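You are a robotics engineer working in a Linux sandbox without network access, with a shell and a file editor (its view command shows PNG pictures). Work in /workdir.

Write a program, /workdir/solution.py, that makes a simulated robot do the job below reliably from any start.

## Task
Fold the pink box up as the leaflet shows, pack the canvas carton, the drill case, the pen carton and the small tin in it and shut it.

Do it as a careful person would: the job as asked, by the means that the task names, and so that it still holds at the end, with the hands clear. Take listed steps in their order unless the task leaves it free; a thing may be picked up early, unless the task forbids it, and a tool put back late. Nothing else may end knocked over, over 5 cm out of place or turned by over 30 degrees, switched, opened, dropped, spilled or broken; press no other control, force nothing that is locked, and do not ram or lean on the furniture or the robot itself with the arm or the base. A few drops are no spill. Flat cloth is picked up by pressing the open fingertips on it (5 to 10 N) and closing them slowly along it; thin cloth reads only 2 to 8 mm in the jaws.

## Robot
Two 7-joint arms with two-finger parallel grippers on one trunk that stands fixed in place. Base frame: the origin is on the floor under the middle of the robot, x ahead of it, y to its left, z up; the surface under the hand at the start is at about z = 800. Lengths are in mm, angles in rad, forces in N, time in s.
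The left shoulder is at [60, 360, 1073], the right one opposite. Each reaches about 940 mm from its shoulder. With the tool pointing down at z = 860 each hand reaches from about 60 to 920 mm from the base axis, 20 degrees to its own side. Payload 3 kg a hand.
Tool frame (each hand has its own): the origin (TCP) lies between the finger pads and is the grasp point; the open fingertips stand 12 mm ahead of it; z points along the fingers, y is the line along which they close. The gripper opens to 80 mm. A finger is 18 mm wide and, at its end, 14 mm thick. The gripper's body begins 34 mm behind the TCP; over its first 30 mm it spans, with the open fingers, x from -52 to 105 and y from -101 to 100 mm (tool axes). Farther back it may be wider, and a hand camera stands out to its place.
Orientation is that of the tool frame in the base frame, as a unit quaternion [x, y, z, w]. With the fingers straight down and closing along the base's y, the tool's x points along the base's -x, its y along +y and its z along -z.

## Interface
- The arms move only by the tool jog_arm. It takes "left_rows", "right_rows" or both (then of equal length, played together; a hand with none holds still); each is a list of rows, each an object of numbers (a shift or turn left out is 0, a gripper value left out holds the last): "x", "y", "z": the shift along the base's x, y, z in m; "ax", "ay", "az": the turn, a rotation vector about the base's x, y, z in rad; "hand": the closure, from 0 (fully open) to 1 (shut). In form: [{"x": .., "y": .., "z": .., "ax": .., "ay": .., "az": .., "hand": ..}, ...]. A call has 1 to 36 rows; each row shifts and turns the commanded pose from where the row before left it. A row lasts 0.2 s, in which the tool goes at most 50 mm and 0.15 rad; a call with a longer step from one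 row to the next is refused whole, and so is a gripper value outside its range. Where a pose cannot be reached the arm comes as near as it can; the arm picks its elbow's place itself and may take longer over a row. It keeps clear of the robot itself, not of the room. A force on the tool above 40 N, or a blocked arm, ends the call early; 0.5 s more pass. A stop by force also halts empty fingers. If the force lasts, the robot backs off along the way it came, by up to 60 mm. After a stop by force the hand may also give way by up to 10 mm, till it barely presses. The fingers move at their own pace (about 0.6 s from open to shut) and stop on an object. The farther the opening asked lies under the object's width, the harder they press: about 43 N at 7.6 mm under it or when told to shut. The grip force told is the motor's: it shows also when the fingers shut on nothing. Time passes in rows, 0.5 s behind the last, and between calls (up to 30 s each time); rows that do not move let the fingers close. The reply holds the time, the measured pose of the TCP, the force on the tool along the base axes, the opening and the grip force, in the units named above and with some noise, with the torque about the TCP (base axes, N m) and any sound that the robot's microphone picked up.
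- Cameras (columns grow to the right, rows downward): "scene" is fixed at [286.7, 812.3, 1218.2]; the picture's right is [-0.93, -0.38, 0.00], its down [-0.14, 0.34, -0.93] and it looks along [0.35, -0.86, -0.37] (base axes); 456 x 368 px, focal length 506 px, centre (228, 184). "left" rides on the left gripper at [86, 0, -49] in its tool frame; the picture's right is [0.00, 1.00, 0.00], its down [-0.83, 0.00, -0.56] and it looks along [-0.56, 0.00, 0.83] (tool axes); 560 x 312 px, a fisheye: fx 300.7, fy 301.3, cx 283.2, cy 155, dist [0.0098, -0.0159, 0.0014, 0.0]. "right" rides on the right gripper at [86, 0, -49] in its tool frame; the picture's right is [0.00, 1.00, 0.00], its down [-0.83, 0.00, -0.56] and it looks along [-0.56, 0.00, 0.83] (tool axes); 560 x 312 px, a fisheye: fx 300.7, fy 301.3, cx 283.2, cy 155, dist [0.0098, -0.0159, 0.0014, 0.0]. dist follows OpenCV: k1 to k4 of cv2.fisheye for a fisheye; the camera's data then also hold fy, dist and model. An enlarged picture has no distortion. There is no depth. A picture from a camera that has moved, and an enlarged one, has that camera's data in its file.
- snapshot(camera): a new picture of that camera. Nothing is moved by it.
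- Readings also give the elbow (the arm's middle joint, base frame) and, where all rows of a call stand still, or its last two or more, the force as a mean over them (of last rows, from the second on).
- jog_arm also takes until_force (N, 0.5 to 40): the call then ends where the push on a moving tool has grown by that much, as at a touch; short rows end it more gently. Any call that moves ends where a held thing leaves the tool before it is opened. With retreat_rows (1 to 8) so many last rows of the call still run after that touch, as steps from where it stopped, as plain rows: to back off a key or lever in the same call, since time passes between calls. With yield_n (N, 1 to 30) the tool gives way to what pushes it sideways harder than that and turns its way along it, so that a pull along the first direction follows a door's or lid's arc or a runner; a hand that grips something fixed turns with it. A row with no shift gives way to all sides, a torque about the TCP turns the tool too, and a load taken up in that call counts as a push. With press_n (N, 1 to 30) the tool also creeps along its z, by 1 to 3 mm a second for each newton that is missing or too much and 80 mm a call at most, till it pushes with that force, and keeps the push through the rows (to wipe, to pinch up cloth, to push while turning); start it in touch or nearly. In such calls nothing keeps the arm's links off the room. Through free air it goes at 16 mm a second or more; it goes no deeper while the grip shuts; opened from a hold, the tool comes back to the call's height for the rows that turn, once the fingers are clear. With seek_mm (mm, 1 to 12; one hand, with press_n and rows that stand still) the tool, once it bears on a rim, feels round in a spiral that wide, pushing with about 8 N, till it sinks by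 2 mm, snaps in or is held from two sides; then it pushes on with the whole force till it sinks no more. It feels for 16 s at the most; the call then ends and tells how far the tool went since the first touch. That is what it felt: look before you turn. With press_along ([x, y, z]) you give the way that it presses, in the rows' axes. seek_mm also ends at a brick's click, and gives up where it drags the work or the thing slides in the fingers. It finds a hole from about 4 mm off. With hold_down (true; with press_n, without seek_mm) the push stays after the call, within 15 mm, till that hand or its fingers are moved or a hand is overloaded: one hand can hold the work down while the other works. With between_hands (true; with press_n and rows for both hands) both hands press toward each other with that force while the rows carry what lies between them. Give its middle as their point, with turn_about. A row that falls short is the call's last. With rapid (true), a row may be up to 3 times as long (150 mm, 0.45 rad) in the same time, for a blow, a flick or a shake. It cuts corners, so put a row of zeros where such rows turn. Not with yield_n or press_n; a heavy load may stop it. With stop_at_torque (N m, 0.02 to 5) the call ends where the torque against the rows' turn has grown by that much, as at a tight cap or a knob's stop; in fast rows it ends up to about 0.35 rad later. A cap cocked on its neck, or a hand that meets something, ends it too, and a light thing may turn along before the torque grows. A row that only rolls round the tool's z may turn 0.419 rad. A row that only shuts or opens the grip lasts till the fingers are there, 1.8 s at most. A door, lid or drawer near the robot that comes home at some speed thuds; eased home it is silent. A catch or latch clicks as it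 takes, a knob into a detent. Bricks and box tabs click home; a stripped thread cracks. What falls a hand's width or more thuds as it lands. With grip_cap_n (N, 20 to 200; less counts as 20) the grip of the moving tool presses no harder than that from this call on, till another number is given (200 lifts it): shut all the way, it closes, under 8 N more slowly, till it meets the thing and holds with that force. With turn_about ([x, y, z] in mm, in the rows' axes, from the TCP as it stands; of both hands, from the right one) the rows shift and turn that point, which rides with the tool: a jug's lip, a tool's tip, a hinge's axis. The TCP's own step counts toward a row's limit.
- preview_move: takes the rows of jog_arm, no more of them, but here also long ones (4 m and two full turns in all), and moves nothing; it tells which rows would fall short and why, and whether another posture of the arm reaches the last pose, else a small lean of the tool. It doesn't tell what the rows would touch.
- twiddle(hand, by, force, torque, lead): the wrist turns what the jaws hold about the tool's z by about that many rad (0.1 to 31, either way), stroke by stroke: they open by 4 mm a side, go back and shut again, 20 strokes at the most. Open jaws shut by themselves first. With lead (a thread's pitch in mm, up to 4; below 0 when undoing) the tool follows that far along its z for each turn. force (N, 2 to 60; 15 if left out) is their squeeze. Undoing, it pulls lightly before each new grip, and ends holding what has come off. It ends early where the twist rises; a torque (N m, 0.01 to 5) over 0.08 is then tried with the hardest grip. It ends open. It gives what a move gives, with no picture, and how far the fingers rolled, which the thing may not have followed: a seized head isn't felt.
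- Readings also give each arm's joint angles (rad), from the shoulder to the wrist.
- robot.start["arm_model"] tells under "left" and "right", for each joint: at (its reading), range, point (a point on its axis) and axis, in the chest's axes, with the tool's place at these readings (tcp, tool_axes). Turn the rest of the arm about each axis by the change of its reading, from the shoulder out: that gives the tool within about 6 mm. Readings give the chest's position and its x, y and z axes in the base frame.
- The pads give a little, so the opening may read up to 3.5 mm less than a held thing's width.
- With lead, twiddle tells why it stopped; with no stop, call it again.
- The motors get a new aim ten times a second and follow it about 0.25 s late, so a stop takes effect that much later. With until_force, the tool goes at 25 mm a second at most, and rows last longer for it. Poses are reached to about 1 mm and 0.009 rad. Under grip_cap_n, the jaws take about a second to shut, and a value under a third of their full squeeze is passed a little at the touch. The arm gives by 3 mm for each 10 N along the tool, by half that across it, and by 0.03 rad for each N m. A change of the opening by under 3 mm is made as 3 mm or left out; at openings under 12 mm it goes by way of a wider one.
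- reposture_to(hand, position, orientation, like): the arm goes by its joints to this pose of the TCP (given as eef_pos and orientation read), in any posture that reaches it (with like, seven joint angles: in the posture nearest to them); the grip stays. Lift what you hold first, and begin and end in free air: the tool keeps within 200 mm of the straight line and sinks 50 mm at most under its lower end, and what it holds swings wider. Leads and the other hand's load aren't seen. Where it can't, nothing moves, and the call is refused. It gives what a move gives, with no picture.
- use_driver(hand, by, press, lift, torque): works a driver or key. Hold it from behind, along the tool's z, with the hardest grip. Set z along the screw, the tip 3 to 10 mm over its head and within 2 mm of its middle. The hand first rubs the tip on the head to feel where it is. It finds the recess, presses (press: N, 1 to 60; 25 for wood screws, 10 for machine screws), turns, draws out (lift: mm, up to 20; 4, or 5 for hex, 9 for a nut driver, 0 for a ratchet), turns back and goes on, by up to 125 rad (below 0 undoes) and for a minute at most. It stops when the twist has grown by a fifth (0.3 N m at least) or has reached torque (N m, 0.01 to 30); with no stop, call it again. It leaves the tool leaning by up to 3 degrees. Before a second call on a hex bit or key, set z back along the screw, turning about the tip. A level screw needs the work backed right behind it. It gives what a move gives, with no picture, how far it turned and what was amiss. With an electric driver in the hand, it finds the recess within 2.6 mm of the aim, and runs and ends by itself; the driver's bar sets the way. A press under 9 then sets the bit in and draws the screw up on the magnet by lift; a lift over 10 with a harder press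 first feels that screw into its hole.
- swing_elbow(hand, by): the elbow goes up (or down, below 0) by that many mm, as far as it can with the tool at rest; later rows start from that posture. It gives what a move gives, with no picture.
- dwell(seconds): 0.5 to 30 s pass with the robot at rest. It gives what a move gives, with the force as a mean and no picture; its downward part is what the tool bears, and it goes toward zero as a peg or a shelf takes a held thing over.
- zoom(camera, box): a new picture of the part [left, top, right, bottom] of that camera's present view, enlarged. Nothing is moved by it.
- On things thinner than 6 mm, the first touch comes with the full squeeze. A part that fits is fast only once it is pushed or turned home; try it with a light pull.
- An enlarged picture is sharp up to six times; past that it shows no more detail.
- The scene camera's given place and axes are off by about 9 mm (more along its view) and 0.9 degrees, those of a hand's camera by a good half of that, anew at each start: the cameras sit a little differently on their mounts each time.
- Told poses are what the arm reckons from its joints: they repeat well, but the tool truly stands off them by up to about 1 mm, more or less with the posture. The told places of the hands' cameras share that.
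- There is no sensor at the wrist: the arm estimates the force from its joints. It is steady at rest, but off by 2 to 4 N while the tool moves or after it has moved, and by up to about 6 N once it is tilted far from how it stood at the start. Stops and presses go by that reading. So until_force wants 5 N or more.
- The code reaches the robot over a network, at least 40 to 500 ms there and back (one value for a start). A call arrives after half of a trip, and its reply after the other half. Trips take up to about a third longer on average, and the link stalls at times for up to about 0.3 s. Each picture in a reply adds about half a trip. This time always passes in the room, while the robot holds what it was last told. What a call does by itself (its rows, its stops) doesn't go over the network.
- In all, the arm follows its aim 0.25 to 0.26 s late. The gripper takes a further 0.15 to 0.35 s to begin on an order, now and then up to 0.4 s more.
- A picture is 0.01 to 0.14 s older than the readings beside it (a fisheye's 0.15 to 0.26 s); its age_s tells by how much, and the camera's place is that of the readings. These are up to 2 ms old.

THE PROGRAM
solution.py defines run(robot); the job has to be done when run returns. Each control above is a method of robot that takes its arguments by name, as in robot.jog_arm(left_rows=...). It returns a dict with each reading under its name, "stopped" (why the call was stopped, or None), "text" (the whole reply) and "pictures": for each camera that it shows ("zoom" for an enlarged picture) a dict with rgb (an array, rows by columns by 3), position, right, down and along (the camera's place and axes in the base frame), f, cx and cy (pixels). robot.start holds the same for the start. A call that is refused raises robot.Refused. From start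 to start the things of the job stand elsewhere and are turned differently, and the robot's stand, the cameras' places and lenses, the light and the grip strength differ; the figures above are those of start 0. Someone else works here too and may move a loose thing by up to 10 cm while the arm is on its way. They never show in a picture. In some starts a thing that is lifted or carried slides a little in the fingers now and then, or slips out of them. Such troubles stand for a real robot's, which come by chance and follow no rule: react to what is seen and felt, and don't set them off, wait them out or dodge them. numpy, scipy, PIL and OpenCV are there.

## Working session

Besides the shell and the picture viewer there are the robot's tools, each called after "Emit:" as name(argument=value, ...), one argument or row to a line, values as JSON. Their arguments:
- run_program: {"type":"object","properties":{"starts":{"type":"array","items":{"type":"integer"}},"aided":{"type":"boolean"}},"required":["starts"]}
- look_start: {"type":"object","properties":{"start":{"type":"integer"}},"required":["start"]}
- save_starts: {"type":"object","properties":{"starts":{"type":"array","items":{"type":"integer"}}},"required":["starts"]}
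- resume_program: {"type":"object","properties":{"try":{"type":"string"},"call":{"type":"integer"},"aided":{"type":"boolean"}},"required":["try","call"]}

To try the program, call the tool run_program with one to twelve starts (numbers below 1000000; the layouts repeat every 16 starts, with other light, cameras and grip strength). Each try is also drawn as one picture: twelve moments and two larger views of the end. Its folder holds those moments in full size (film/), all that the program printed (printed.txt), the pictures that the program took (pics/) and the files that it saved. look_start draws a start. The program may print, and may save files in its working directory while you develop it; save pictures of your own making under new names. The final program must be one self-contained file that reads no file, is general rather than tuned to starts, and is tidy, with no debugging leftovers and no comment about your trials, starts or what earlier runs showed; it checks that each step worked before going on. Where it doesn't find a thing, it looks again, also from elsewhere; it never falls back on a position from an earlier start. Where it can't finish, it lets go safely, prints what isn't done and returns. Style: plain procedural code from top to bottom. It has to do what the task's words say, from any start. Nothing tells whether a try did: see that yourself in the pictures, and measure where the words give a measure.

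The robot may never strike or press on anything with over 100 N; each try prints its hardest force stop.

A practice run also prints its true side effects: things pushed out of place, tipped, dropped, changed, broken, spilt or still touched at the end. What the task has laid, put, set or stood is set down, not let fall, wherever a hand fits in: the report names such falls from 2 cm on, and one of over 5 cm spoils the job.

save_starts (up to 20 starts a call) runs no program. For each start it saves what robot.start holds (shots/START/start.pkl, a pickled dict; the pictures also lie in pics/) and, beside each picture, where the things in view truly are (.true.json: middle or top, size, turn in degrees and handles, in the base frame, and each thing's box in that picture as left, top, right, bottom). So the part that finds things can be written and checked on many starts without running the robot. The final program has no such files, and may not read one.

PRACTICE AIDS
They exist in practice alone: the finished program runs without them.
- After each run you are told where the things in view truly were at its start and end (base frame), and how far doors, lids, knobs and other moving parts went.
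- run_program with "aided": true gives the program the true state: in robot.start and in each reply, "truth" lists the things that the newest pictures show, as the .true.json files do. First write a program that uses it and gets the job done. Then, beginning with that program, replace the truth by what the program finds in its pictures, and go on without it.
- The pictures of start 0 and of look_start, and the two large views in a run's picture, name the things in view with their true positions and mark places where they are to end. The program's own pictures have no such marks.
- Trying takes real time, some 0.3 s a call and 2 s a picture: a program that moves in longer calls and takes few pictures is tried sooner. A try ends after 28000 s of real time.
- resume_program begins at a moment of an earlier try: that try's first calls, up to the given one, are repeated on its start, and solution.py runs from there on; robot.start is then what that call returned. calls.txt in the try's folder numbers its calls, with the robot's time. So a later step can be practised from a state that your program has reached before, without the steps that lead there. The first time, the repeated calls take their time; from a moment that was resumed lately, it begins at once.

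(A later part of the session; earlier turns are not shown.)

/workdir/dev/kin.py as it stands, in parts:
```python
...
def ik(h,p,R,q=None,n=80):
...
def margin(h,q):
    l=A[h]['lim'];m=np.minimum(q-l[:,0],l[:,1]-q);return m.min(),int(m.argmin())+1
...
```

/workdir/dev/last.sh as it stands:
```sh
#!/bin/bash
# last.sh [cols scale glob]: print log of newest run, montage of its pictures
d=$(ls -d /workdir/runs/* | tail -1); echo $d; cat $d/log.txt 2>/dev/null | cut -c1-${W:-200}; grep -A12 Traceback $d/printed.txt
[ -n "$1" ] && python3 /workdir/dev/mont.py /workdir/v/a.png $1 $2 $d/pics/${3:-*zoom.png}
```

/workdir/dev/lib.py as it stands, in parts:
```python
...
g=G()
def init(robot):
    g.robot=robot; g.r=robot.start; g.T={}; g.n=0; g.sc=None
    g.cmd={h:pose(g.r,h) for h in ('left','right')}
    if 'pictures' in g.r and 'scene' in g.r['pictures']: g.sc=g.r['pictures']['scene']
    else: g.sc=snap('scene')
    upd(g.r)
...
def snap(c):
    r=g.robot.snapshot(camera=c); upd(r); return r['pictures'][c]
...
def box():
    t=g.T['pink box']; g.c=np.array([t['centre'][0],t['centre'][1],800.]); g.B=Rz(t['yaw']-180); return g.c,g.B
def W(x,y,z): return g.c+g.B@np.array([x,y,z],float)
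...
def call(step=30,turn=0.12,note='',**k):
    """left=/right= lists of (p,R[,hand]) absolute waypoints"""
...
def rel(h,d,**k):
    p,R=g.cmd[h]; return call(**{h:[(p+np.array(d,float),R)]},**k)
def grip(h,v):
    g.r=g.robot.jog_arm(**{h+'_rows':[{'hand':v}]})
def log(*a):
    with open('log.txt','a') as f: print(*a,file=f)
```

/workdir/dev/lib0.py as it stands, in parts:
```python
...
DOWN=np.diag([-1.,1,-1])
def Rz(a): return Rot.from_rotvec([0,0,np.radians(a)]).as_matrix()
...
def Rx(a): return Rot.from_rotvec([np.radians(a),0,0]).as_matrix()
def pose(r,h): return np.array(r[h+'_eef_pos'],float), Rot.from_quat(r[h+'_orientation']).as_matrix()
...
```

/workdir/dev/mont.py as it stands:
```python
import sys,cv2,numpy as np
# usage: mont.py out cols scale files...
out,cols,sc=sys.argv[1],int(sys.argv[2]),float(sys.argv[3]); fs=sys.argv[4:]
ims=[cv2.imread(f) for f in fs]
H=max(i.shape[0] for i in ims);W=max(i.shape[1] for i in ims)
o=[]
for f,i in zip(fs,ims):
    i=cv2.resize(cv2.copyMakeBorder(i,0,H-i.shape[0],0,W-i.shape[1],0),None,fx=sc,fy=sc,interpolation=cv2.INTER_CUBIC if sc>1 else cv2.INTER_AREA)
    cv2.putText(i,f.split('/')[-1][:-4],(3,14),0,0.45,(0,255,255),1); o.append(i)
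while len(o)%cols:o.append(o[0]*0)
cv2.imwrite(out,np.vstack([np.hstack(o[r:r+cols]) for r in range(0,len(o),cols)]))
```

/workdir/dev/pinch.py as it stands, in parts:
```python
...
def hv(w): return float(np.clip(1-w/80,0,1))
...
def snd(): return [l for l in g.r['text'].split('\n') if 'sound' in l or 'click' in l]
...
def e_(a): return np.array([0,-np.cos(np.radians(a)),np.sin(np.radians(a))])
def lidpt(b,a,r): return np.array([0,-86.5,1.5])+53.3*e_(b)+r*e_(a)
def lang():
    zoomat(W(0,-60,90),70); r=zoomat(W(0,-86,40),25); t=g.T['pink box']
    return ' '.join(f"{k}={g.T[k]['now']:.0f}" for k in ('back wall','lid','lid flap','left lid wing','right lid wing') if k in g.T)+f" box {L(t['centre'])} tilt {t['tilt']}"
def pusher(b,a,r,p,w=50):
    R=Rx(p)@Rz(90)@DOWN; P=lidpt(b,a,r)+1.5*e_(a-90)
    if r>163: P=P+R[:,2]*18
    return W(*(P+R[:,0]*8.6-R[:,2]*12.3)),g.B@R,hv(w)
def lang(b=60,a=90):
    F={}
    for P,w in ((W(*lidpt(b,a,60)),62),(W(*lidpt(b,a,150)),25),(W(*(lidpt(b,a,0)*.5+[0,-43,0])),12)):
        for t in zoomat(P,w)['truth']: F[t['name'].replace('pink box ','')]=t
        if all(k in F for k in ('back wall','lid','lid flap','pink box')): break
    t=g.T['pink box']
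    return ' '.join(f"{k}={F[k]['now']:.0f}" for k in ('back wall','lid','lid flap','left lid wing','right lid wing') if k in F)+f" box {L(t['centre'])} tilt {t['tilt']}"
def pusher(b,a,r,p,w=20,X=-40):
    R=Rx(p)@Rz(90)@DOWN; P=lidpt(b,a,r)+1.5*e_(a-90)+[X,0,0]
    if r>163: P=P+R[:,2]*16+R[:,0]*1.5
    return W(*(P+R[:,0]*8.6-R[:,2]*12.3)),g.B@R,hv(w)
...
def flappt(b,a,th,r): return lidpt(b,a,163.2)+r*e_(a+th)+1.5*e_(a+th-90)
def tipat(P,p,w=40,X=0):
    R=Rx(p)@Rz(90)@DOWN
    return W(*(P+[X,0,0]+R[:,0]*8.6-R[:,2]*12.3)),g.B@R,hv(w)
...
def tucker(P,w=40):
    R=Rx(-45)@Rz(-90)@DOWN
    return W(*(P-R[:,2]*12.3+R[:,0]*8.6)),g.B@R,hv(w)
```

```bash
cd /workdir
cat > v/r1.py <<'E'
import sys; sys.path.insert(0,'/workdir/dev')
from kin import *
for yw in (-15,0,15):
  for xe in (455,520,585):
    out=[]
    for y in (-300,-270,-230,-200):
        B=Rz(yw); c=np.array([xe+108,y,800.]); R=B@Rx(-45)@Rz(-90)@DOWN
        q=None
        for P in ((0,180,160),(0,120,100),(0,84,72)):
            q,e=ik('left',c+B@np.array(P),R,q,120)
        out.append(f'{y}:{e:.0f}/{margin("left",q)[0]:.2f}j{margin("left",q)[1]}')
    print(yw,xe,*out)
E
python3 v/r1.py
cat >> dev/pinch.py <<'E'
def jj(): log('J',g.r['left_joint angles'],g.r['right_joint angles'],g.r['left_elbow'],g.r['right_elbow'])
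def home(h,p):
    g.r=g.robot.reposture_to(hand=h,position=list(map(float,p)),orientation=[0,1,0,0],like=[0,0,0,2.25,0,1,0]); g.cmd[h]=pose(g.r,h)
def wingpose(b,t0=20,s=90,dep=32):
    P=lidpt(b,b,s)+dep*e_(b+90)+[-86.7+2,0,0]
    return W(*P),g.B@Rx(t0-b)@Rz(90)@DOWN
def lidtip(b,a,p,r=150,w=20,X=0): return tipat(lidpt(b,a,r)+1.5*e_(a-90),p,w,X)
E
cat > solution.py <<'E'
import sys; sys.path.insert(0,'/workdir/dev')
from pinch import *
def run(robot):
    init(robot); snap('right'); box(); xe=523
    g.r=robot.jog_arm(right_rows=[{'hand':hv(40)}],grip_cap_n=200)
    home('left',(480,300,1000)); home('right',(560,-420,1000)); jj()
    R=g.B@Rx(-45)@Rz(-90)@DOWN; p=W(0,90.5,53.7)-R[:,2]*12.3
    q,Q=wingpose(0,10)
    call(right=[(q-Q[:,2]*70,Q,hv(30)),(q,Q)],left=[(p+80*U,R,hv(60)),(p+4*U,R)],step=35,turn=.15); call(left=[(p-7*U,R)],step=5); grip('right',1)
    call(right=[wingpose(b,10) for b in range(5,75,5)],step=15); log(lang(70,70)); jj()
    grip('right',hv(30)); log(lang(30,30))
    p,R=g.cmd['right']; call(right=[(p-R[:,2]*30+40*U,R),(W(0,-250,270),g.B@Rz(90)@DOWN)],step=35,turn=.15); log(lang(30,30))
    call(right=[(W(0,-380,200),lidtip(20,20,55)[1],hv(20)),(lidtip(20,20,55)[0]+g.B@(0,-40,0),lidtip(20,20,55)[1]),lidtip(20,20,55)],step=35,turn=.15); log(lang(30,30))
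    call(right=[lidtip(b,b,p) for b,p in ((30,55),(45,48),(60,35),(75,22),(90,12))],step=20); log(lang(90,90))
    call(right=[lidtip(90,a,p,r) for a,p,r in ((105,10,150),(120,10,145),(132,10,145))],step=20); log(lang(90,132))
    rel('left',g.B@(0,70,20))
    call(right=[pusher(90,a,140,5,40,0) for a in (145,155,164)],step=15); log(lang(90,166))
    call(right=[pusher(90,a,140,5,40,0) for a in (155,140)],step=15); rel('right',(0,-30,30)); log(lang(90,147)); box(); jj()
E
```

```text
-15 455 -300:0/0.82j2 -270:0/0.88j2 -230:0/0.96j2 -200:0/1.02j2
-15 520 -300:0/0.63j2 -270:0/0.71j2 -230:0/0.79j2 -200:0/0.85j2
-15 585 -300:17/0.22j2 -270:1/0.27j2 -230:0/0.55j2 -200:0/0.63j2
0 455 -300:0/0.91j6 -270:0/0.94j6 -230:0/0.99j6 -200:0/1.03j6
0 520 -300:0/0.77j2 -270:0/0.84j2 -230:0/0.92j2 -200:0/0.97j2
0 585 -300:0/0.58j2 -270:0/0.66j2 -230:0/0.75j2 -200:0/0.81j2
15 455 -300:0/0.61j6 -270:0/0.66j6 -230:0/0.75j6 -200:0/0.82j6
15 520 -300:0/0.70j6 -270:0/0.71j6 -230:0/0.75j6 -200:0/0.80j6
15 585 -300:0/0.69j2 -270:0/0.75j2 -230:0/0.83j6 -200:0/0.85j6
```

Emit:
resume_program(
  try="032_start13",
  call=305,
  aided=true,
)

```text
start 13: the program ran to its end; ended at 512 s after 30 calls; force stops 0; side effects: kit box lid is still touched; picture: runs/036_start13/film.png
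truly, at the start (base frame, mm): pink box middle [660.0, -290.0, 801.0], turned -174.0 degrees; canvas carton middle [636.0, 262.0, 810.0], turned 89.0 degrees; pink box inside top [660.0, -291.0, 803.0], turned -174.0 degrees; drill case middle [639.0, -19.0, 810.0], turned -80.0 degrees; pen carton middle [564.0, 200.0, 809.0], turned 103.0 degrees; small tin middle [653.0, 150.0, 809.0], turned 172.0 degrees; pink box right side middle [542.0, -302.0, 801.0], turned to 0.0 degrees (shut 90.0, open 0.0); pink box front wall middle [648.0, -177.0, 801.0], turned to -0.0 degrees (shut 90.0, open 0.0); pink box back wall middle [672.0, -402.0, 801.0], turned to -0.0 degrees (shut 90.0, open 0.0); pink box right front ear middle [531.0, -190.0, 801.0], turned to -0.0 degrees (shut 90.0, open 0.0); pink box right back ear middle [554.0, -414.0, 801.0], turned to 0.0 degrees (shut 90.0, open 0.0); pink box wall top middle [645.0, -147.0, 801.0], turned to -0.0 degrees (shut 90.0, open 0.0); pink box left side middle [777.0, -277.0, 801.0], turned to 0.0 degrees (shut 90.0, open 0.0); pink box inner wall middle [642.0, -118.0, 801.0], turned to -0.0 degrees (shut 90.0, open 0.0); pink box left front ear middle [765.0, -165.0, 801.0], turned to -0.0 degrees (shut 90.0, open 0.0); pink box left back ear middle [789.0, -389.0, 801.0], turned to 0.0 degrees (shut 90.0, open 0.0)
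truly, at the end (base frame, mm): pink box middle [637.0, -263.0, 801.0], turned 177.0 degrees; canvas carton middle [630.0, -271.0, 813.0], turned -92.0 degrees; drill case middle [687.0, -242.0, 813.0], turned -93.0 degrees; pen carton middle [587.0, -266.0, 812.0], turned 88.0 degrees; small tin middle [686.0, -322.0, 812.0], turned -138.0 degrees; pink box lid flap middle [638.0, -246.0, 981.0], turned to 64.1 degrees (shut 90.0, open 0.0); pink box lid middle [634.0, -315.0, 919.0], turned to 51.0 degrees (shut 90.0, open 0.0); pink box wall top middle [641.0, -179.0, 855.0], turned to 89.5 degrees (shut 90.0, open 0.0); pink box front wall middle [641.0, -176.0, 828.0], turned to 89.5 degrees (shut 90.0, open 0.0); pink box inner wall middle [641.0, -183.0, 828.0], turned to 89.8 degrees (shut 90.0, open 0.0); pink box left lid wing middle [720.0, -301.0, 910.0], turned to 94.6 degrees (shut 90.0, open 0.0); pink box right lid wing middle [548.0, -292.0, 909.0], turned to 90.6 degrees (shut 90.0, open 0.0); pink box back wall middle [632.0, -356.0, 827.0], turned to 74.9 degrees (shut 90.0, open 0.0); pink box left back ear middle [695.0, -349.0, 828.0], turned to 90.6 degrees (shut 90.0, open 0.0); pink box right back ear middle [570.0, -342.0, 828.0], turned to 90.9 degrees (shut 90.0, open 0.0); pink box left side middle [728.0, -267.0, 828.0], turned to 89.2 degrees (shut 90.0, open 0.0)
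truly, parts that move: pink box right side turns from 90 (shut) to 0 (open) degrees: 0 at the start, 0 to 90.3 on the way, 90.2 at the end; pink box front wall turns from 90 (shut) to 0 (open) degrees: -0 at the start, -0 to 90.1 on the way, 89.5 at the end; pink box back wall turns from 90 (shut) to 0 (open) degrees: -0 at the start, -0 to 90.5 on the way, 74.9 at the end; pink box right front ear turns from 90 (shut) to 0 (open) degrees: -0 at the start, -0 to 89.6 on the way, 89.6 at the end; pink box right back ear turns from 90 (shut) to 0 (open) degrees: 0 at the start, 0 to 91 on the way, 90.9 at the end; pink box wall top turns from 90 (shut) to 0 (open) degrees: -0 at the start, -0 to 89.6 on the way, 89.5 at the end; pink box left side turns from 90 (shut) to 0 (open) degrees: 0 at the start, 0 to 89.2 on the way, 89.2 at the end; pink box inner wall turns from 90 (shut) to 0 (open) degrees: -0 at the start, -0 to 89.8 on the way, 89.8 at the end
```

```bash
cd /workdir; dev/last.sh
```

```text
/workdir/runs/036_start13
J [0.014, -0.278, 0.127, 2.569, 0.047, 0.848, 0.106] [-0.175, -0.042, 0.058, 2.316, 0.0, 0.867, -0.119] [51.9, 350.1, 1399.0] [129.1, -366.6, 1392.0]
 l [ 0.9 98.9 67.7] err [ 0.9 -0.3  1.3] 0.2 F [-0.4  2.3  2. ] w 61.2 r [ -85.2 -230.2   33.8] err [-0.5 -0.4  0.3] 0.3 F [-1.4  2.   2.7] w 30.4
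 l [ 0.7 98.9 60.8] err [ 0.7 -0.3  5.4] 0.3 F [-0.8  4.5  9.9] w 61.1
 r [ -85.6 -116.9  146.1] err [ -1.3 -11.4  -1. ] 3.9 F [-0.1  0.4  3.3] w 2.8 right hand out of reach, approached as far as the arm can: row 14 (row 14: the arm would meet the other arm; s
back wall=62 lid=4 lid flap=64 right lid wing=90 box [1. 0. 2.] tilt 0
J [0.269, 0.948, 0.534, 1.477, 0.602, 0.457, -1.59] [0.405, 0.216, -0.154, 2.248, -0.949, 1.265, -0.695] [336.1, 239.9, 1199.8] [200.0, -314.0, 1364.1]
back wall=14 lid=-3 right lid wing=91 box [1. 0. 1.] tilt 0
 r [   0.5 -249.   270.5] err [0.5 0.9 0.5] 0.5 F [-0.7  3.4  3. ] w 29.8
back wall=14 lid flap=64 right lid wing=91 box [1. 0. 1.] tilt 0
 r [   0.5 -293.4   69.2] err [ 0.5 -0.3 -0.4] 0.3 F [-1.   0.6  0.6] w 19.8
back wall=22 lid=-1 lid flap=64 left lid wing=95 right lid wing=91 box [1. 0. 1.] tilt 0
 r [  0.7 -98.7 215.6] err [0.8 0.2 0.6] 0.6 F [-0.6  0.5  3.3] w 19.8
back wall=83 lid=9 lid flap=64 left lid wing=95 right lid wing=91 box [1. 0. 1.] tilt 0
 r [  0.7  -0.9 173.6] err [ 0.7  0.3 -0.6] 0.2 F [-2.2  1.6  3.1] w 19.8
back wall=90 lid=42 lid flap=64 left lid wing=95 right lid wing=91 box [1. 0. 1.] tilt 0
 l [  0.3 168.6  76.6] err [-0.8 -1.8 -3. ] 0.4 F [1.  1.6 2.2] w 61.2
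 r [  0.9  38.4 106.1] err [ 0.9  0.3 -0.2] 0.4 F [-2.2  1.1  1.8] w 39.8
back wall=90 lid=73 lid flap=64 left lid wing=95 right lid wing=91 box [-1.1  4.   1. ] tilt 0
 r [  0.7  10.1 157.3] err [ 0.7 -0.  -0.1] 0.3 F [-1.4  1.   2.8] w 39.7
 r [  1.3 -19.4 186.9] err [ 0.2  0.5 -0.5] 0.3 F [-1.   2.1  1.3] w 39.7
back wall=75 lid=51 lid flap=64 left lid wing=95 right lid wing=91 box [-1.1  4.   1. ] tilt 0
J [0.098, 0.826, 0.599, 1.667, 0.646, 0.473, -1.696] [0.319, 0.194, -0.22, 2.056, 0.169, 0.885, -1.539] [332.9, 286.9, 1236.9] [197.9, -333.0, 1367.9]
```

```bash
cd /workdir
cat >> dev/pinch.py <<'E'
def flat(a,r,roll,w):
    R=Rx(180-a)@Rz(roll)@DOWN
    return W(*(lidpt(90,a,r)+1.5*e_(a-90)-R[:,2]*12.3)),g.B@R,hv(w)
def cradle(phi,gap=0,w=70):
    f=np.radians(phi); R=Rx(phi+np.degrees(np.arcsin((1.5+8.8*np.cos(f)-(2+gap)*np.sin(f))/w)))@DOWN
    return W(*(np.array([0,-88.5-gap,46])+R[:,1]*w/2-R[:,2]*12.3)),g.B@R,hv(w)
E
cat > solution.py <<'E'
import sys; sys.path.insert(0,'/workdir/dev')
from pinch import *
def run(robot):
    init(robot); snap('right'); box(); xe=523
    g.r=robot.jog_arm(right_rows=[{'hand':hv(40)}],grip_cap_n=200)
    home('left',(480,300,1000)); home('right',(560,-420,1000)); jj()
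    R=g.B@Rx(-45)@Rz(-90)@DOWN; p=W(0,90.5,53.7)-R[:,2]*12.3
    q,Q=wingpose(0,10)
    call(right=[(q-Q[:,2]*70,Q,hv(30)),(q,Q)],left=[(p+80*U,R,hv(60)),(p+4*U,R)],step=35,turn=.15); call(left=[(p-6*U,R)],step=5); grip('right',1)
    call(right=[wingpose(b,10) for b in range(5,65,5)],step=15)
    grip('right',hv(30))
    p,R=g.cmd['right']; call(right=[(p-R[:,2]*30+40*U,R),(W(0,-250,270),g.B@Rz(90)@DOWN)],step=35,turn=.15); log(lang(30,30))
    call(right=[tipat(np.array([0,-370,150]),36,20),tipat(np.array([0,-345,40]),36,20),tipat(np.array([0,-290,38]),36,20)],step=30,turn=.15); log(lang(30,30))
    call(right=[lidtip(b,b,p) for b,p in ((18,38),(30,45),(45,45),(60,35),(75,22),(90,12))],step=20); log(lang(90,90))
    call(right=[lidtip(90,a,p,r,0) for a,p,r in ((105,10,150),(120,10,145),(135,15,120))],step=20); log(lang(90,132))
    call(right=[flat(145,95,90,0)],step=10); log(lang(90,145))
    rel('left',g.B@(0,70,20))
    call(right=[flat(152,75,90,0),flat(152,75,0,0)],step=10,turn=.15); log(lang(90,152))
    call(right=[flat(154,30,0,80)],step=12); log(lang(90,154))
    call(right=[cradle(24,8,80),cradle(21,0,72)],step=5,turn=.05); log(lang(90,159))
    call(left=[tucker(flappt(90,159,64,20)+[0,25,20]),tucker(flappt(90,159,64,20)+[0,5,3])],step=25)
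    call(left=[tucker(flappt(90,159,t,20)) for t in (70,85)],step=4); log(lang(90,158))
    call(left=[tucker(flappt(90,159,t,20)) for t in (95,106,116)],step=4); log(lang(90,158))
    call(left=[tucker(flappt(90,180-f,116,20)) for f in (19,17,15,13,12)],right=[cradle(f,0,72) for f in (19,17,15,13,11)],step=40); log(lang(90,168))
    call(left=[tucker(np.array([0,100,75])),tucker(np.array([0,160,130]))],step=25); log(lang(90,168))
    call(right=[cradle(6,0,72),cradle(0,0,72)],step=5,turn=.04); log(lang(90,180),snd())
    call(right=[cradle(-4,0,72)],step=5,turn=.04); log(lang(90,180),snd())
    rel('right',(0,-10,150),step=10); log(lang(90,180)); 
    robot.dwell(seconds=10); log(lang(90,180)); snap('right'); snap('scene'); jj()
E
```

```text
(no output)
```

Emit:
resume_program(
  try="032_start13",
  call=305,
  aided=true,
)

```text
start 13: the program ran to its end; ended at 545 s after 48 calls; force stops 0; side effects: kit box flap is still touched; picture: runs/037_start13/film.png
truly, at the start (base frame, mm): pink box middle [660.0, -290.0, 801.0], turned -174.0 degrees; canvas carton middle [636.0, 262.0, 810.0], turned 89.0 degrees; pink box inside top [660.0, -291.0, 803.0], turned -174.0 degrees; drill case middle [639.0, -19.0, 810.0], turned -80.0 degrees; pen carton middle [564.0, 200.0, 809.0], turned 103.0 degrees; small tin middle [653.0, 150.0, 809.0], turned 172.0 degrees; pink box right side middle [542.0, -302.0, 801.0], turned to 0.0 degrees (shut 90.0, open 0.0); pink box front wall middle [648.0, -177.0, 801.0], turned to -0.0 degrees (shut 90.0, open 0.0); pink box back wall middle [672.0, -402.0, 801.0], turned to -0.0 degrees (shut 90.0, open 0.0); pink box right front ear middle [531.0, -190.0, 801.0], turned to -0.0 degrees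 (shut 90.0, open 0.0); pink box right back ear middle [554.0, -414.0, 801.0], turned to 0.0 degrees (shut 90.0, open 0.0); pink box wall top middle [645.0, -147.0, 801.0], turned to -0.0 degrees (shut 90.0, open 0.0); pink box left side middle [777.0, -277.0, 801.0], turned to 0.0 degrees (shut 90.0, open 0.0); pink box inner wall middle [642.0, -118.0, 801.0], turned to -0.0 degrees (shut 90.0, open 0.0); pink box left front ear middle [765.0, -165.0, 801.0], turned to -0.0 degrees (shut 90.0, open 0.0); pink box left back ear middle [789.0, -389.0, 801.0], turned to 0.0 degrees (shut 90.0, open 0.0)
truly, at the end (base frame, mm): pink box middle [647.0, -242.0, 801.0], turned 176.0 degrees; canvas carton middle [639.0, -253.0, 813.0], turned -93.0 degrees; pink box inside top [647.0, -244.0, 803.0], turned 176.0 degrees; drill case middle [697.0, -223.0, 813.0], turned -94.0 degrees; pen carton middle [596.0, -247.0, 812.0], turned 87.0 degrees; small tin middle [695.0, -304.0, 812.0], turned -139.0 degrees; pink box lid flap middle [644.0, -279.0, 1001.0], turned to 63.9 degrees (shut 90.0, open 0.0); pink box lid middle [641.0, -329.0, 923.0], turned to 53.3 degrees (shut 90.0, open 0.0); pink box wall top middle [652.0, -159.0, 855.0], turned to 89.3 degrees (shut 90.0, open 0.0); pink box front wall middle [652.0, -156.0, 828.0], turned to 89.5 degrees (shut 90.0, open 0.0); pink box right lid wing middle [556.0, -303.0, 919.0], turned to 90.4 degrees (shut 90.0, open 0.0); pink box inner wall middle [652.0, -163.0, 828.0], turned to 89.9 degrees (shut 90.0, open 0.0); pink box left lid wing middle [728.0, -314.0, 919.0], turned to 94.5 degrees (shut 90.0, open 0.0); pink box right front ear middle [590.0, -155.0, 828.0], turned to 89.6 degrees (shut 90.0, open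 0.0); pink box back wall middle [640.0, -343.0, 824.0], turned to 56.9 degrees (shut 90.0, open 0.0); pink box right back ear middle [579.0, -321.0, 828.0], turned to 90.4 degrees (shut 90.0, open 0.0)
truly, parts that move: pink box right side turns from 90 (shut) to 0 (open) degrees: 0 at the start, 0 to 90.3 on the way, 90.2 at the end; pink box front wall turns from 90 (shut) to 0 (open) degrees: -0 at the start, -0 to 90.2 on the way, 89.5 at the end; pink box back wall turns from 90 (shut) to 0 (open) degrees: -0 at the start, -0 to 90.5 on the way, 56.9 at the end; pink box right front ear turns from 90 (shut) to 0 (open) degrees: -0 at the start, -0 to 89.6 on the way, 89.6 at the end; pink box right back ear turns from 90 (shut) to 0 (open) degrees: 0 at the start, 0 to 91 on the way, 90.4 at the end; pink box wall top turns from 90 (shut) to 0 (open) degrees: -0 at the start, -0 to 89.6 on the way, 89.3 at the end; pink box left side turns from 90 (shut) to 0 (open) degrees: 0 at the start, 0 to 89.2 on the way, 89.2 at the end; pink box inner wall turns from 90 (shut) to 0 (open) degrees: -0 at the start, -0 to 89.9 on the way, 89.9 at the end
```

```bash
cd /workdir; dev/last.sh
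```

```text
/workdir/runs/037_start13
J [0.014, -0.278, 0.127, 2.569, 0.047, 0.848, 0.106] [-0.175, -0.042, 0.058, 2.316, 0.0, 0.867, -0.119] [51.9, 350.1, 1399.0] [129.1, -366.6, 1392.0]
 l [ 0.9 98.9 67.7] err [ 0.9 -0.3  1.3] 0.2 F [-0.4  2.3  2. ] w 61.2 r [ -85.2 -230.2   33.8] err [-0.5 -0.4  0.3] 0.3 F [-1.4  2.   2.7] w 30.4
 l [ 0.8 99.  60.8] err [ 0.8 -0.2  4.4] 0.2 F [-0.1  3.9  8.2] w 61.1
 r [ -85.7 -131.8  142.4] err [-1.  -1.3  0.8] 0.3 F [ 0.4 -0.1  2.4] w 2.8
 r [   0.1 -249.3  271.2] err [0.1 0.6 1.2] 0.3 F [1.1 1.2 1.5] w 29.8
back wall=10 lid flap=64 right lid wing=90 box [1. 0. 1.] tilt 0
 r [  -0.3 -304.7   43.6] err [-0.3 -0.5  0.7] 0.2 F [-2.2  0.5  2.1] w 19.8
back wall=14 lid=-2 lid flap=64 left lid wing=95 right lid wing=90 box [1. 0. 1.] tilt 0
 r [ -0.3 -99.3 215.4] err [-0.3 -0.3  0.4] 0.3 F [-0.8  2.   4.3] w 19.8
back wall=83 lid=10 lid flap=64 left lid wing=95 right lid wing=90 box [1. 0. 1.] tilt 0
 r [ -0.6 -14.8 150.4] err [-0.6 -0.6  0. ] 0.3 F [-0.6 -0.4  3.2] w 0.0
back wall=90 lid=44 lid flap=64 left lid wing=95 right lid wing=90 box [1. 0. 1.] tilt 0
 r [ -0.1 -17.3 121.5] err [-0.1 -0.7  0.9] 0.2 F [-2.4  4.   3.6] w 0.0
back wall=90 lid=54 lid flap=64 left lid wing=95 right lid wing=90 box [ 1. -1.  1.] tilt 0
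 l [ -0.2 168.7  77.2] err [-0.2 -0.5  0.8] 0.2 F [1.1 1.7 2.4] w 61.2
 r [ -0.3 -27.3 102.8] err [-0.4 -0.6  0.6] 0.2 F [-0.1  2.5  3. ] w 0.0
back wall=90 lid=58 lid flap=64 left lid wing=95 right lid wing=90 box [7.8 7.3 1. ] tilt 0
 r [  0.3 -65.9  81.1] err [ 0.3 -0.4  0.7] 0.4 F [-2.5  2.7  3.4] w 79.7
back wall=90 lid=54 lid flap=64 left lid wing=95 right lid wing=90 box [ 7.2 23.3  1. ] tilt 0
 r [ -0.2 -62.9  74.2] err [-0.2 -0.4  0.4] 0.1 F [-2.2  1.6  2.9] w 71.8
back wall=90 lid=57 lid flap=64 left lid wing=95 right lid wing=90 box [ 7.2 23.3  1. ] tilt 0
 l [  0.4 101.7 107.5] err [0.4 0.4 1.1] 0.3 F [-0.3  4.8  1.9] w 41.8
 l [  0.3  91.3 100.1] err [0.3 0.5 1.5] 0.3 F [0.1 4.7 2.5] w 41.6
back wall=90 lid=56 lid flap=116 left lid wing=95 right lid wing=90 box [ 8.2 24.3  1. ] tilt 0
 l [ 0.4 80.7 97.1] err [0.4 0.3 1.3] 0.3 F [0.5 4.1 2.7] w 41.5
back wall=90 lid=56 lid flap=129 left lid wing=95 right lid wing=90 box [ 8.2 24.3  1. ] tilt 0
 l [ 0.1 84.6 72.8] err [0.1 0.  1.2] 0.4 F [1.  3.1 0.7] w 41.5 r [  1.1 -59.7  73.4] err [ 1.  -1.4  4.2] 0.9 F [-1.1  1.1  8.6] w 71.9
back wall=90 lid=66 lid flap=132 right lid wing=90 box [ 8.2 23.3  1. ] tilt 0
 l [ -0.1 174.6 133.2] err [-0.1 -0.2  0.6] 0.3 F [0.6 2.5 2.8] w 41.5
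back wall=90 lid=71 lid flap=59 left lid wing=94 right lid wing=90 box [ 8.2 24.3  1. ] tilt 0
 r [ -0.1 -55.7  66.3] err [-0.1 -1.1  3. ] 0.6 F [-1.5  1.3  8.5] w 71.9
back wall=90 lid=84 lid flap=52 left lid wing=94 right lid wing=90 box [ 8.2 24.3  1. ] tilt 0 []
 r [  0.1 -54.6  67.3] err [ 0.1 -1.1  6.3] 1.0 F [-3.4  0.  12.9] w 71.5
back wall=90 lid=86 lid flap=39 left lid wing=94 right lid wing=90 box [ 8.2 24.3  1. ] tilt 0 []
 r [  0.1 -63.8 210.8] err [-0.2 -0.3 -0.2] 0.2 F [-2.   2.1  1.3] w 71.8
back wall=57 lid=53 lid flap=64 left lid wing=94 right lid wing=90 box [ 8.1 25.3  1. ] tilt 0
back wall=57 lid=53 lid flap=64 left lid wing=94 right lid wing=90 box [ 8.1 25.3  1. ] tilt 0
J [0.08, 0.705, 0.597, 1.702, 0.656, 0.541, -1.644] [0.487, 0.164, -0.471, 2.044, 0.187, 0.958, -0.054] [312.0, 293.1, 1269.1] [187.0, -335.1, 1372.9]
```

```bash
cd /workdir
python3 - <<'E'
s=open('solution.py').read()
i=s.index("    call(right=[lidtip(90,a,p,r,0)")
s=s[:i]+'''    call(right=[lidtip(90,a,p,r,40) for a,p,r in ((105,10,150),(120,10,145),(135,8,115),(145,0,85))],step=20); log(lang(90,145))
    rel('left',g.B@(0,70,20))
    call(right=[lidtip(90,a,0,85,40) for a in (150,155,159)],step=10); log(lang(90,159))
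    call(left=[tucker(flappt(90,159,64,22)+[0,25,20]),tucker(flappt(90,159,64,22)+[0,5,3])],step=25)
    call(left=[tucker(flappt(90,159,t,22)) for t in (70,85)],step=4); log(lang(90,158))
    call(left=[tucker(flappt(90,159,t,22)) for t in (95,105,113)],step=4); log(lang(90,158))
    call(left=[tucker(flappt(90,180-f,113,22)) for f in (19,17,15,13,12)],right=[lidtip(90,180-f,0,85,40) for f in (19,17,15,13,11)],step=40); log(lang(90,168))
    call(left=[tucker(np.array([0,100,75])),tucker(np.array([0,160,130]))],step=25); log(lang(90,168))
    call(right=[lidtip(90,a,0,85,40) for a in (175,180)],step=5,turn=.04); log(lang(90,180),snd())
    call(right=[lidtip(90,183,0,85,40)],step=5,turn=.04); log(lang(90,180),snd())
    rel('right',(0,0,8),step=4); log(lang(90,180));rel('right',(0,0,15),step=4); log(lang(90,180));
    rel('right',(0,-10,150),step=10); log(lang(90,180)); 
    robot.dwell(seconds=10); log(lang(90,180)); snap('right'); snap('scene'); jj()
'''
open('solution.py','w').write(s)
E
```

```text
(no output)
```

Emit:
resume_program(
  try="032_start13",
  call=305,
  aided=true,
)

```text
start 13: the program ran to its end; ended at 543 s after 50 calls; force stops 0; side effects: none; picture: runs/038_start13/film.png
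truly, at the start (base frame, mm): pink box middle [660.0, -290.0, 801.0], turned -174.0 degrees; canvas carton middle [636.0, 262.0, 810.0], turned 89.0 degrees; pink box inside top [660.0, -291.0, 803.0], turned -174.0 degrees; drill case middle [639.0, -19.0, 810.0], turned -80.0 degrees; pen carton middle [564.0, 200.0, 809.0], turned 103.0 degrees; small tin middle [653.0, 150.0, 809.0], turned 172.0 degrees; pink box right side middle [542.0, -302.0, 801.0], turned to 0.0 degrees (shut 90.0, open 0.0); pink box front wall middle [648.0, -177.0, 801.0], turned to -0.0 degrees (shut 90.0, open 0.0); pink box back wall middle [672.0, -402.0, 801.0], turned to -0.0 degrees (shut 90.0, open 0.0); pink box right front ear middle [531.0, -190.0, 801.0], turned to -0.0 degrees (shut 90.0, open 0.0); pink box right back ear middle [554.0, -414.0, 801.0], turned to 0.0 degrees (shut 90.0, open 0.0); pink box wall top middle [645.0, -147.0, 801.0], turned to -0.0 degrees (shut 90.0, open 0.0); pink box left side middle [777.0, -277.0, 801.0], turned to 0.0 degrees (shut 90.0, open 0.0); pink box inner wall middle [642.0, -118.0, 801.0], turned to -0.0 degrees (shut 90.0, open 0.0); pink box left front ear middle [765.0, -165.0, 801.0], turned to -0.0 degrees (shut 90.0, open 0.0); pink box left back ear middle [789.0, -389.0, 801.0], turned to 0.0 degrees (shut 90.0, open 0.0)
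truly, at the end (base frame, mm): pink box middle [639.0, -275.0, 801.0], turned 178.0 degrees; canvas carton middle [632.0, -283.0, 813.0], turned -91.0 degrees; drill case middle [689.0, -251.0, 813.0], turned -92.0 degrees; pen carton middle [589.0, -278.0, 812.0], turned 89.0 degrees; small tin middle [689.0, -333.0, 812.0], turned -137.0 degrees; pink box lid flap middle [637.0, -333.0, 1015.0], turned to 28.1 degrees (shut 90.0, open 0.0); pink box wall top middle [642.0, -192.0, 855.0], turned to 89.4 degrees (shut 90.0, open 0.0); pink box front wall middle [642.0, -188.0, 828.0], turned to 89.5 degrees (shut 90.0, open 0.0); pink box lid middle [636.0, -371.0, 922.0], turned to 54.6 degrees (shut 90.0, open 0.0); pink box inner wall middle [642.0, -195.0, 828.0], turned to 89.8 degrees (shut 90.0, open 0.0); pink box right lid wing middle [550.0, -348.0, 919.0], turned to 90.3 degrees (shut 90.0, open 0.0); pink box right side middle [548.0, -272.0, 828.0], turned to 90.2 degrees (shut 90.0, open 0.0); pink box right back ear middle [574.0, -356.0, 828.0], turned to 89.5 degrees (shut 90.0, open 0.0); pink box left side middle [731.0, -278.0, 828.0], turned to 89.2 degrees (shut 90.0, open 0.0); pink box left back ear middle [699.0, -361.0, 828.0], turned to 88.3 degrees (shut 90.0, open 0.0); pink box back wall middle [635.0, -378.0, 822.0], turned to 51.8 degrees (shut 90.0, open 0.0)
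truly, parts that move: pink box right side turns from 90 (shut) to 0 (open) degrees: 0 at the start, 0 to 90.3 on the way, 90.2 at the end; pink box front wall turns from 90 (shut) to 0 (open) degrees: -0 at the start, -0 to 90.2 on the way, 89.5 at the end; pink box back wall turns from 90 (shut) to 0 (open) degrees: -0 at the start, -0 to 90.5 on the way, 51.8 at the end; pink box right front ear turns from 90 (shut) to 0 (open) degrees: -0 at the start, -0 to 89.6 on the way, 89.6 at the end; pink box right back ear turns from 90 (shut) to 0 (open) degrees: 0 at the start, 0 to 91 on the way, 89.5 at the end; pink box wall top turns from 90 (shut) to 0 (open) degrees: -0 at the start, -0 to 89.6 on the way, 89.4 at the end; pink box left side turns from 90 (shut) to 0 (open) degrees: 0 at the start, 0 to 89.2 on the way, 89.2 at the end; pink box inner wall turns from 90 (shut) to 0 (open) degrees: -0 at the start, -0 to 89.8 on the way, 89.8 at the end
```

```bash
cd /workdir; dev/last.sh | tail -32
```

```text
 r [   0.1 -249.3  271.2] err [0.1 0.6 1.2] 0.3 F [1.1 1.2 1.5] w 29.8
back wall=10 lid flap=64 right lid wing=90 box [1. 0. 1.] tilt 0
 r [  -0.3 -304.7   43.6] err [-0.3 -0.5  0.7] 0.2 F [-2.2  0.5  2.1] w 19.8
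back wall=14 lid=-2 lid flap=64 left lid wing=95 right lid wing=90 box [1. 0. 1.] tilt 0
 r [ -0.3 -99.3 215.4] err [-0.3 -0.3  0.4] 0.3 F [-0.8  2.   4.3] w 19.8
back wall=83 lid=10 lid flap=64 left lid wing=95 right lid wing=90 box [1. 0. 1.] tilt 0
 r [ -0.3 -27.2 117.7] err [-0.4 -0.9  0.6] 0.2 F [-1.   2.5  3.9] w 39.8
back wall=90 lid=54 lid flap=64 left lid wing=95 right lid wing=90 box [ 1. -1.  1.] tilt 0
 l [  0.6 168.2  77.6] err [ 0.6 -1.   1.2] 0.1 F [0.7 2.3 1.6] w 61.2
 r [ -0.3 -17.3  99.1] err [-0.3 -1.   0.1] 0.2 F [-2.6  2.3  3.6] w 39.8
back wall=90 lid=68 lid flap=64 left lid wing=95 right lid wing=90 box [1. 1. 1.] tilt 0
 l [  0.7 103.1 105.8] err [0.7 0.3 0.8] 0.3 F [0.3 1.5 2.5] w 41.2
 l [ 1.  92.  97.9] err [1.  0.3 1.1] 0.2 F [-0.6  4.9  1.5] w 41.2
back wall=89 lid=69 lid flap=84 left lid wing=95 right lid wing=90 box [1. 1. 1.] tilt 0
 l [ 0.8 81.6 95.3] err [0.8 0.2 1.4] 0.2 F [0.8 3.5 3.1] w 41.2
back wall=86 lid=75 lid flap=86 left lid wing=94 right lid wing=90 box [ 1.2 -5.   1. ] tilt 0
 l [ 2.3 87.4 75.4] err [2.3 2.2 5.9] 0.5 F [ 1.   7.7 14.8] w 41.2 r [ -0.5 -13.7  91.5] err [-0.6 -1.8  6.7] 0.3 F [-7.2 -3.3 15.3] w 39.8
back wall=86 lid=79 lid flap=76 left lid wing=94 right lid wing=90 box [ 1.3 -8.   1. ] tilt 0
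 l [  0.3 174.5 133.3] err [ 0.3 -0.3  0.7] 0.3 F [0.2 2.  2.8] w 41.2
back wall=87 lid=83 lid flap=63 left lid wing=94 right lid wing=90 box [ 1.3 -8.   1. ] tilt 0
 r [ -0.3 -10.   73.5] err [-0.2  0.1  4.9] 0.2 F [-2.5  3.  10.4] w 39.7
back wall=88 lid=89 lid flap=28 left lid wing=94 right lid wing=90 box [ 1.3 -8.   1. ] tilt 0 []
 r [ -0.2 -10.2  70. ] err [-0.2 -0.1  5.9] 0.2 F [-2.5  3.5 12.9] w 39.7
back wall=88 lid=91 lid flap=3 left lid wing=94 right lid wing=90 box [ 1.3 -8.   1. ] tilt 0 []
 r [ -0.6 -10.5  72.9] err [-0.6 -0.4  0.8] 0.3 F [0.1 3.  3.7] w 39.8
back wall=87 lid=90 lid flap=24 left lid wing=94 right lid wing=90 box [ 1.3 -8.   1. ] tilt 0
 r [ -0.7 -10.9  88.1] err [-0.7 -0.8  1. ] 0.3 F [-0.8  2.1  2.5] w 39.8
back wall=87 lid=81 lid flap=27 left lid wing=94 right lid wing=90 box [ 1.3 -8.   1. ] tilt 0
 r [ -0.5 -20.2 238.2] err [-0.8 -0.1  1.1] 0.3 F [-0.1  4.1  1.6] w 39.8
lid=55 lid flap=28 left lid wing=94 right lid wing=90 box [ 1.3 -8.   1. ] tilt 0
lid=55 lid flap=28 left lid wing=94 right lid wing=90 box [ 1.3 -8.   1. ] tilt 0
J [0.082, 0.707, 0.595, 1.698, 0.653, 0.543, -1.644] [0.295, 0.134, -0.175, 1.988, 0.024, 1.026, -1.426] [312.9, 293.1, 1268.9] [181.9, -338.1, 1374.9]
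```

```bash
cd /workdir
cat >> dev/pinch.py <<'E'
def bedge(P,p,w):
    R=Rx(p)@DOWN
    return W(*(np.array(P,float)-R[:,1]*(w/2+12.9)-R[:,2]*12.3)),g.B@R,hv(w)
def btip(b,a,r,p,w): return bedge(lidpt(b,a,r)+1.5*e_(a-90),p,w)
E
python3 - <<'E'
s=open('solution.py').read()
i=s.index("    p,R=g.cmd['right']; call(right=[(p-R")
s=s[:i]+'''    p,R=g.cmd['right']; call(right=[(p-R[:,2]*30+40*U,R),(W(0,-250,270),g.B@Rz(45)@DOWN)],step=35,turn=.15); log(lang(30,30))
    call(right=[bedge((0,-370,150),36,0),bedge((0,-345,45),36,0),bedge((0,-290,40),36,0)],step=30,turn=.15); log(lang(30,30))
    call(right=[btip(b,b,150,p,w) for b,p,w in ((18,38,0),(30,42,0),(45,45,0),(55,45,10),(62,45,24),(69,45,38),(76,45,52),(83,45,66),(90,45,80))],step=20); log(lang(90,90))
    call(right=[btip(90,a,r,p,80) for a,r,p in ((105,150,45),(120,140,42),(135,110,36),(145,85,30))],step=20); log(lang(90,145))
    call(right=[cradle(35,8,80),cradle(34,0,80)],step=5,turn=.06); log(lang(90,145))
    rel('left',g.B@(0,70,20))
    call(right=[cradle(28,0,80),cradle(21,0,80)],step=5,turn=.06); log(lang(90,159))
    call(left=[tucker(flappt(90,159,64,24)+[0,25,20]),tucker(flappt(90,159,64,24)+[0,5,3])],step=25)
    call(left=[tucker(flappt(90,159,t,24)) for t in (70,85)],step=4); log(lang(90,158))
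    call(left=[tucker(flappt(90,159,t,24)) for t in (95,105,116)],step=4); log(lang(90,158))
    call(left=[tucker(flappt(90,180-f,116,24)) for f in (19,17,15,13.5)],right=[cradle(f,0,80) for f in (19,17,14.5,12)],step=40); log(lang(90,168))
    call(left=[tucker(np.array([0,100,75])),tucker(np.array([0,160,130]))],step=25); log(lang(90,168))
    call(right=[cradle(6,0,80),cradle(0,0,80)],step=5,turn=.04); log(lang(90,180),snd())
    call(right=[cradle(-4,0,80)],step=5,turn=.04); log(lang(90,180),snd())
    rel('right',(0,-3,8),step=4); log(lang(90,180));rel('right',(0,0,15),step=4); log(lang(90,180));
    rel('right',(0,-10,150),step=10); log(lang(90,180)); 
    robot.dwell(seconds=10); log(lang(90,180)); snap('right'); snap('scene'); jj()
'''
open('solution.py','w').write(s)
E
```

```text
(no output)
```

Emit:
resume_program(
  try="032_start13",
  call=305,
  aided=true,
)

```text
start 13: the program ran to its end; ended at 552 s after 58 calls; force stops 4, the hardest at 51 N; side effects: none; picture: runs/039_start13/film.png
truly, at the start (base frame, mm): pink box middle [660.0, -290.0, 801.0], turned -174.0 degrees; canvas carton middle [636.0, 262.0, 810.0], turned 89.0 degrees; pink box inside top [660.0, -291.0, 803.0], turned -174.0 degrees; drill case middle [639.0, -19.0, 810.0], turned -80.0 degrees; pen carton middle [564.0, 200.0, 809.0], turned 103.0 degrees; small tin middle [653.0, 150.0, 809.0], turned 172.0 degrees; pink box right side middle [542.0, -302.0, 801.0], turned to 0.0 degrees (shut 90.0, open 0.0); pink box front wall middle [648.0, -177.0, 801.0], turned to -0.0 degrees (shut 90.0, open 0.0); pink box back wall middle [672.0, -402.0, 801.0], turned to -0.0 degrees (shut 90.0, open 0.0); pink box right front ear middle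 [531.0, -190.0, 801.0], turned to -0.0 degrees (shut 90.0, open 0.0); pink box right back ear middle [554.0, -414.0, 801.0], turned to 0.0 degrees (shut 90.0, open 0.0); pink box wall top middle [645.0, -147.0, 801.0], turned to -0.0 degrees (shut 90.0, open 0.0); pink box left side middle [777.0, -277.0, 801.0], turned to 0.0 degrees (shut 90.0, open 0.0); pink box inner wall middle [642.0, -118.0, 801.0], turned to -0.0 degrees (shut 90.0, open 0.0); pink box left front ear middle [765.0, -165.0, 801.0], turned to -0.0 degrees (shut 90.0, open 0.0); pink box left back ear middle [789.0, -389.0, 801.0], turned to 0.0 degrees (shut 90.0, open 0.0)
truly, at the end (base frame, mm): pink box middle [642.0, -269.0, 801.0], turned 178.0 degrees; canvas carton middle [635.0, -277.0, 813.0], turned -91.0 degrees; pink box inside top [642.0, -271.0, 803.0], turned 178.0 degrees; drill case middle [693.0, -237.0, 813.0], turned -89.0 degrees; pen carton middle [576.0, -253.0, 812.0], turned 78.0 degrees; small tin middle [708.0, -302.0, 812.0], turned -137.0 degrees; pink box lid flap middle [638.0, -363.0, 979.0], turned to 74.9 degrees (shut 90.0, open 0.0); pink box wall top middle [645.0, -185.0, 855.0], turned to 88.0 degrees (shut 90.0, open 0.0); pink box front wall middle [645.0, -182.0, 828.0], turned to 89.5 degrees (shut 90.0, open 0.0); pink box inner wall middle [644.0, -189.0, 829.0], turned to 91.3 degrees (shut 90.0, open 0.0); pink box right front ear middle [582.0, -183.0, 829.0], turned to 89.6 degrees (shut 90.0, open 0.0); pink box lid middle [637.0, -396.0, 895.0], turned to 83.5 degrees (shut 90.0, open 0.0); pink box right lid wing middle [552.0, -372.0, 896.0], turned to 94.1 degrees (shut 90.0, open 0.0); pink box right back ear middle [576.0, -349.0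, 829.0], turned to 91.4 degrees (shut 90.0, open 0.0); pink box left back ear middle [701.0, -354.0, 829.0], turned to 91.3 degrees (shut 90.0, open 0.0); pink box right side middle [550.0, -266.0, 828.0], turned to 89.0 degrees (shut 90.0, open 0.0)
truly, parts that move: pink box right side turns from 90 (shut) to 0 (open) degrees: 0 at the start, 0 to 90.3 on the way, 89 at the end; pink box front wall turns from 90 (shut) to 0 (open) degrees: -0 at the start, -0 to 90.5 on the way, 89.5 at the end; pink box back wall turns from 90 (shut) to 0 (open) degrees: -0 at the start, -0 to 55.3 on the way, 10.7 at the end; pink box right front ear turns from 90 (shut) to 0 (open) degrees: -0 at the start, -0 to 89.6 on the way, 89.6 at the end; pink box right back ear turns from 90 (shut) to 0 (open) degrees: 0 at the start, 0 to 139 on the way, 91.4 at the end; pink box wall top turns from 90 (shut) to 0 (open) degrees: -0 at the start, -0 to 89.6 on the way, 88 at the end; pink box left side turns from 90 (shut) to 0 (open) degrees: 0 at the start, 0 to 89.2 on the way, 89 at the end; pink box inner wall turns from 90 (shut) to 0 (open) degrees: -0 at the start, -0 to 91.3 on the way, 91.3 at the end
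```

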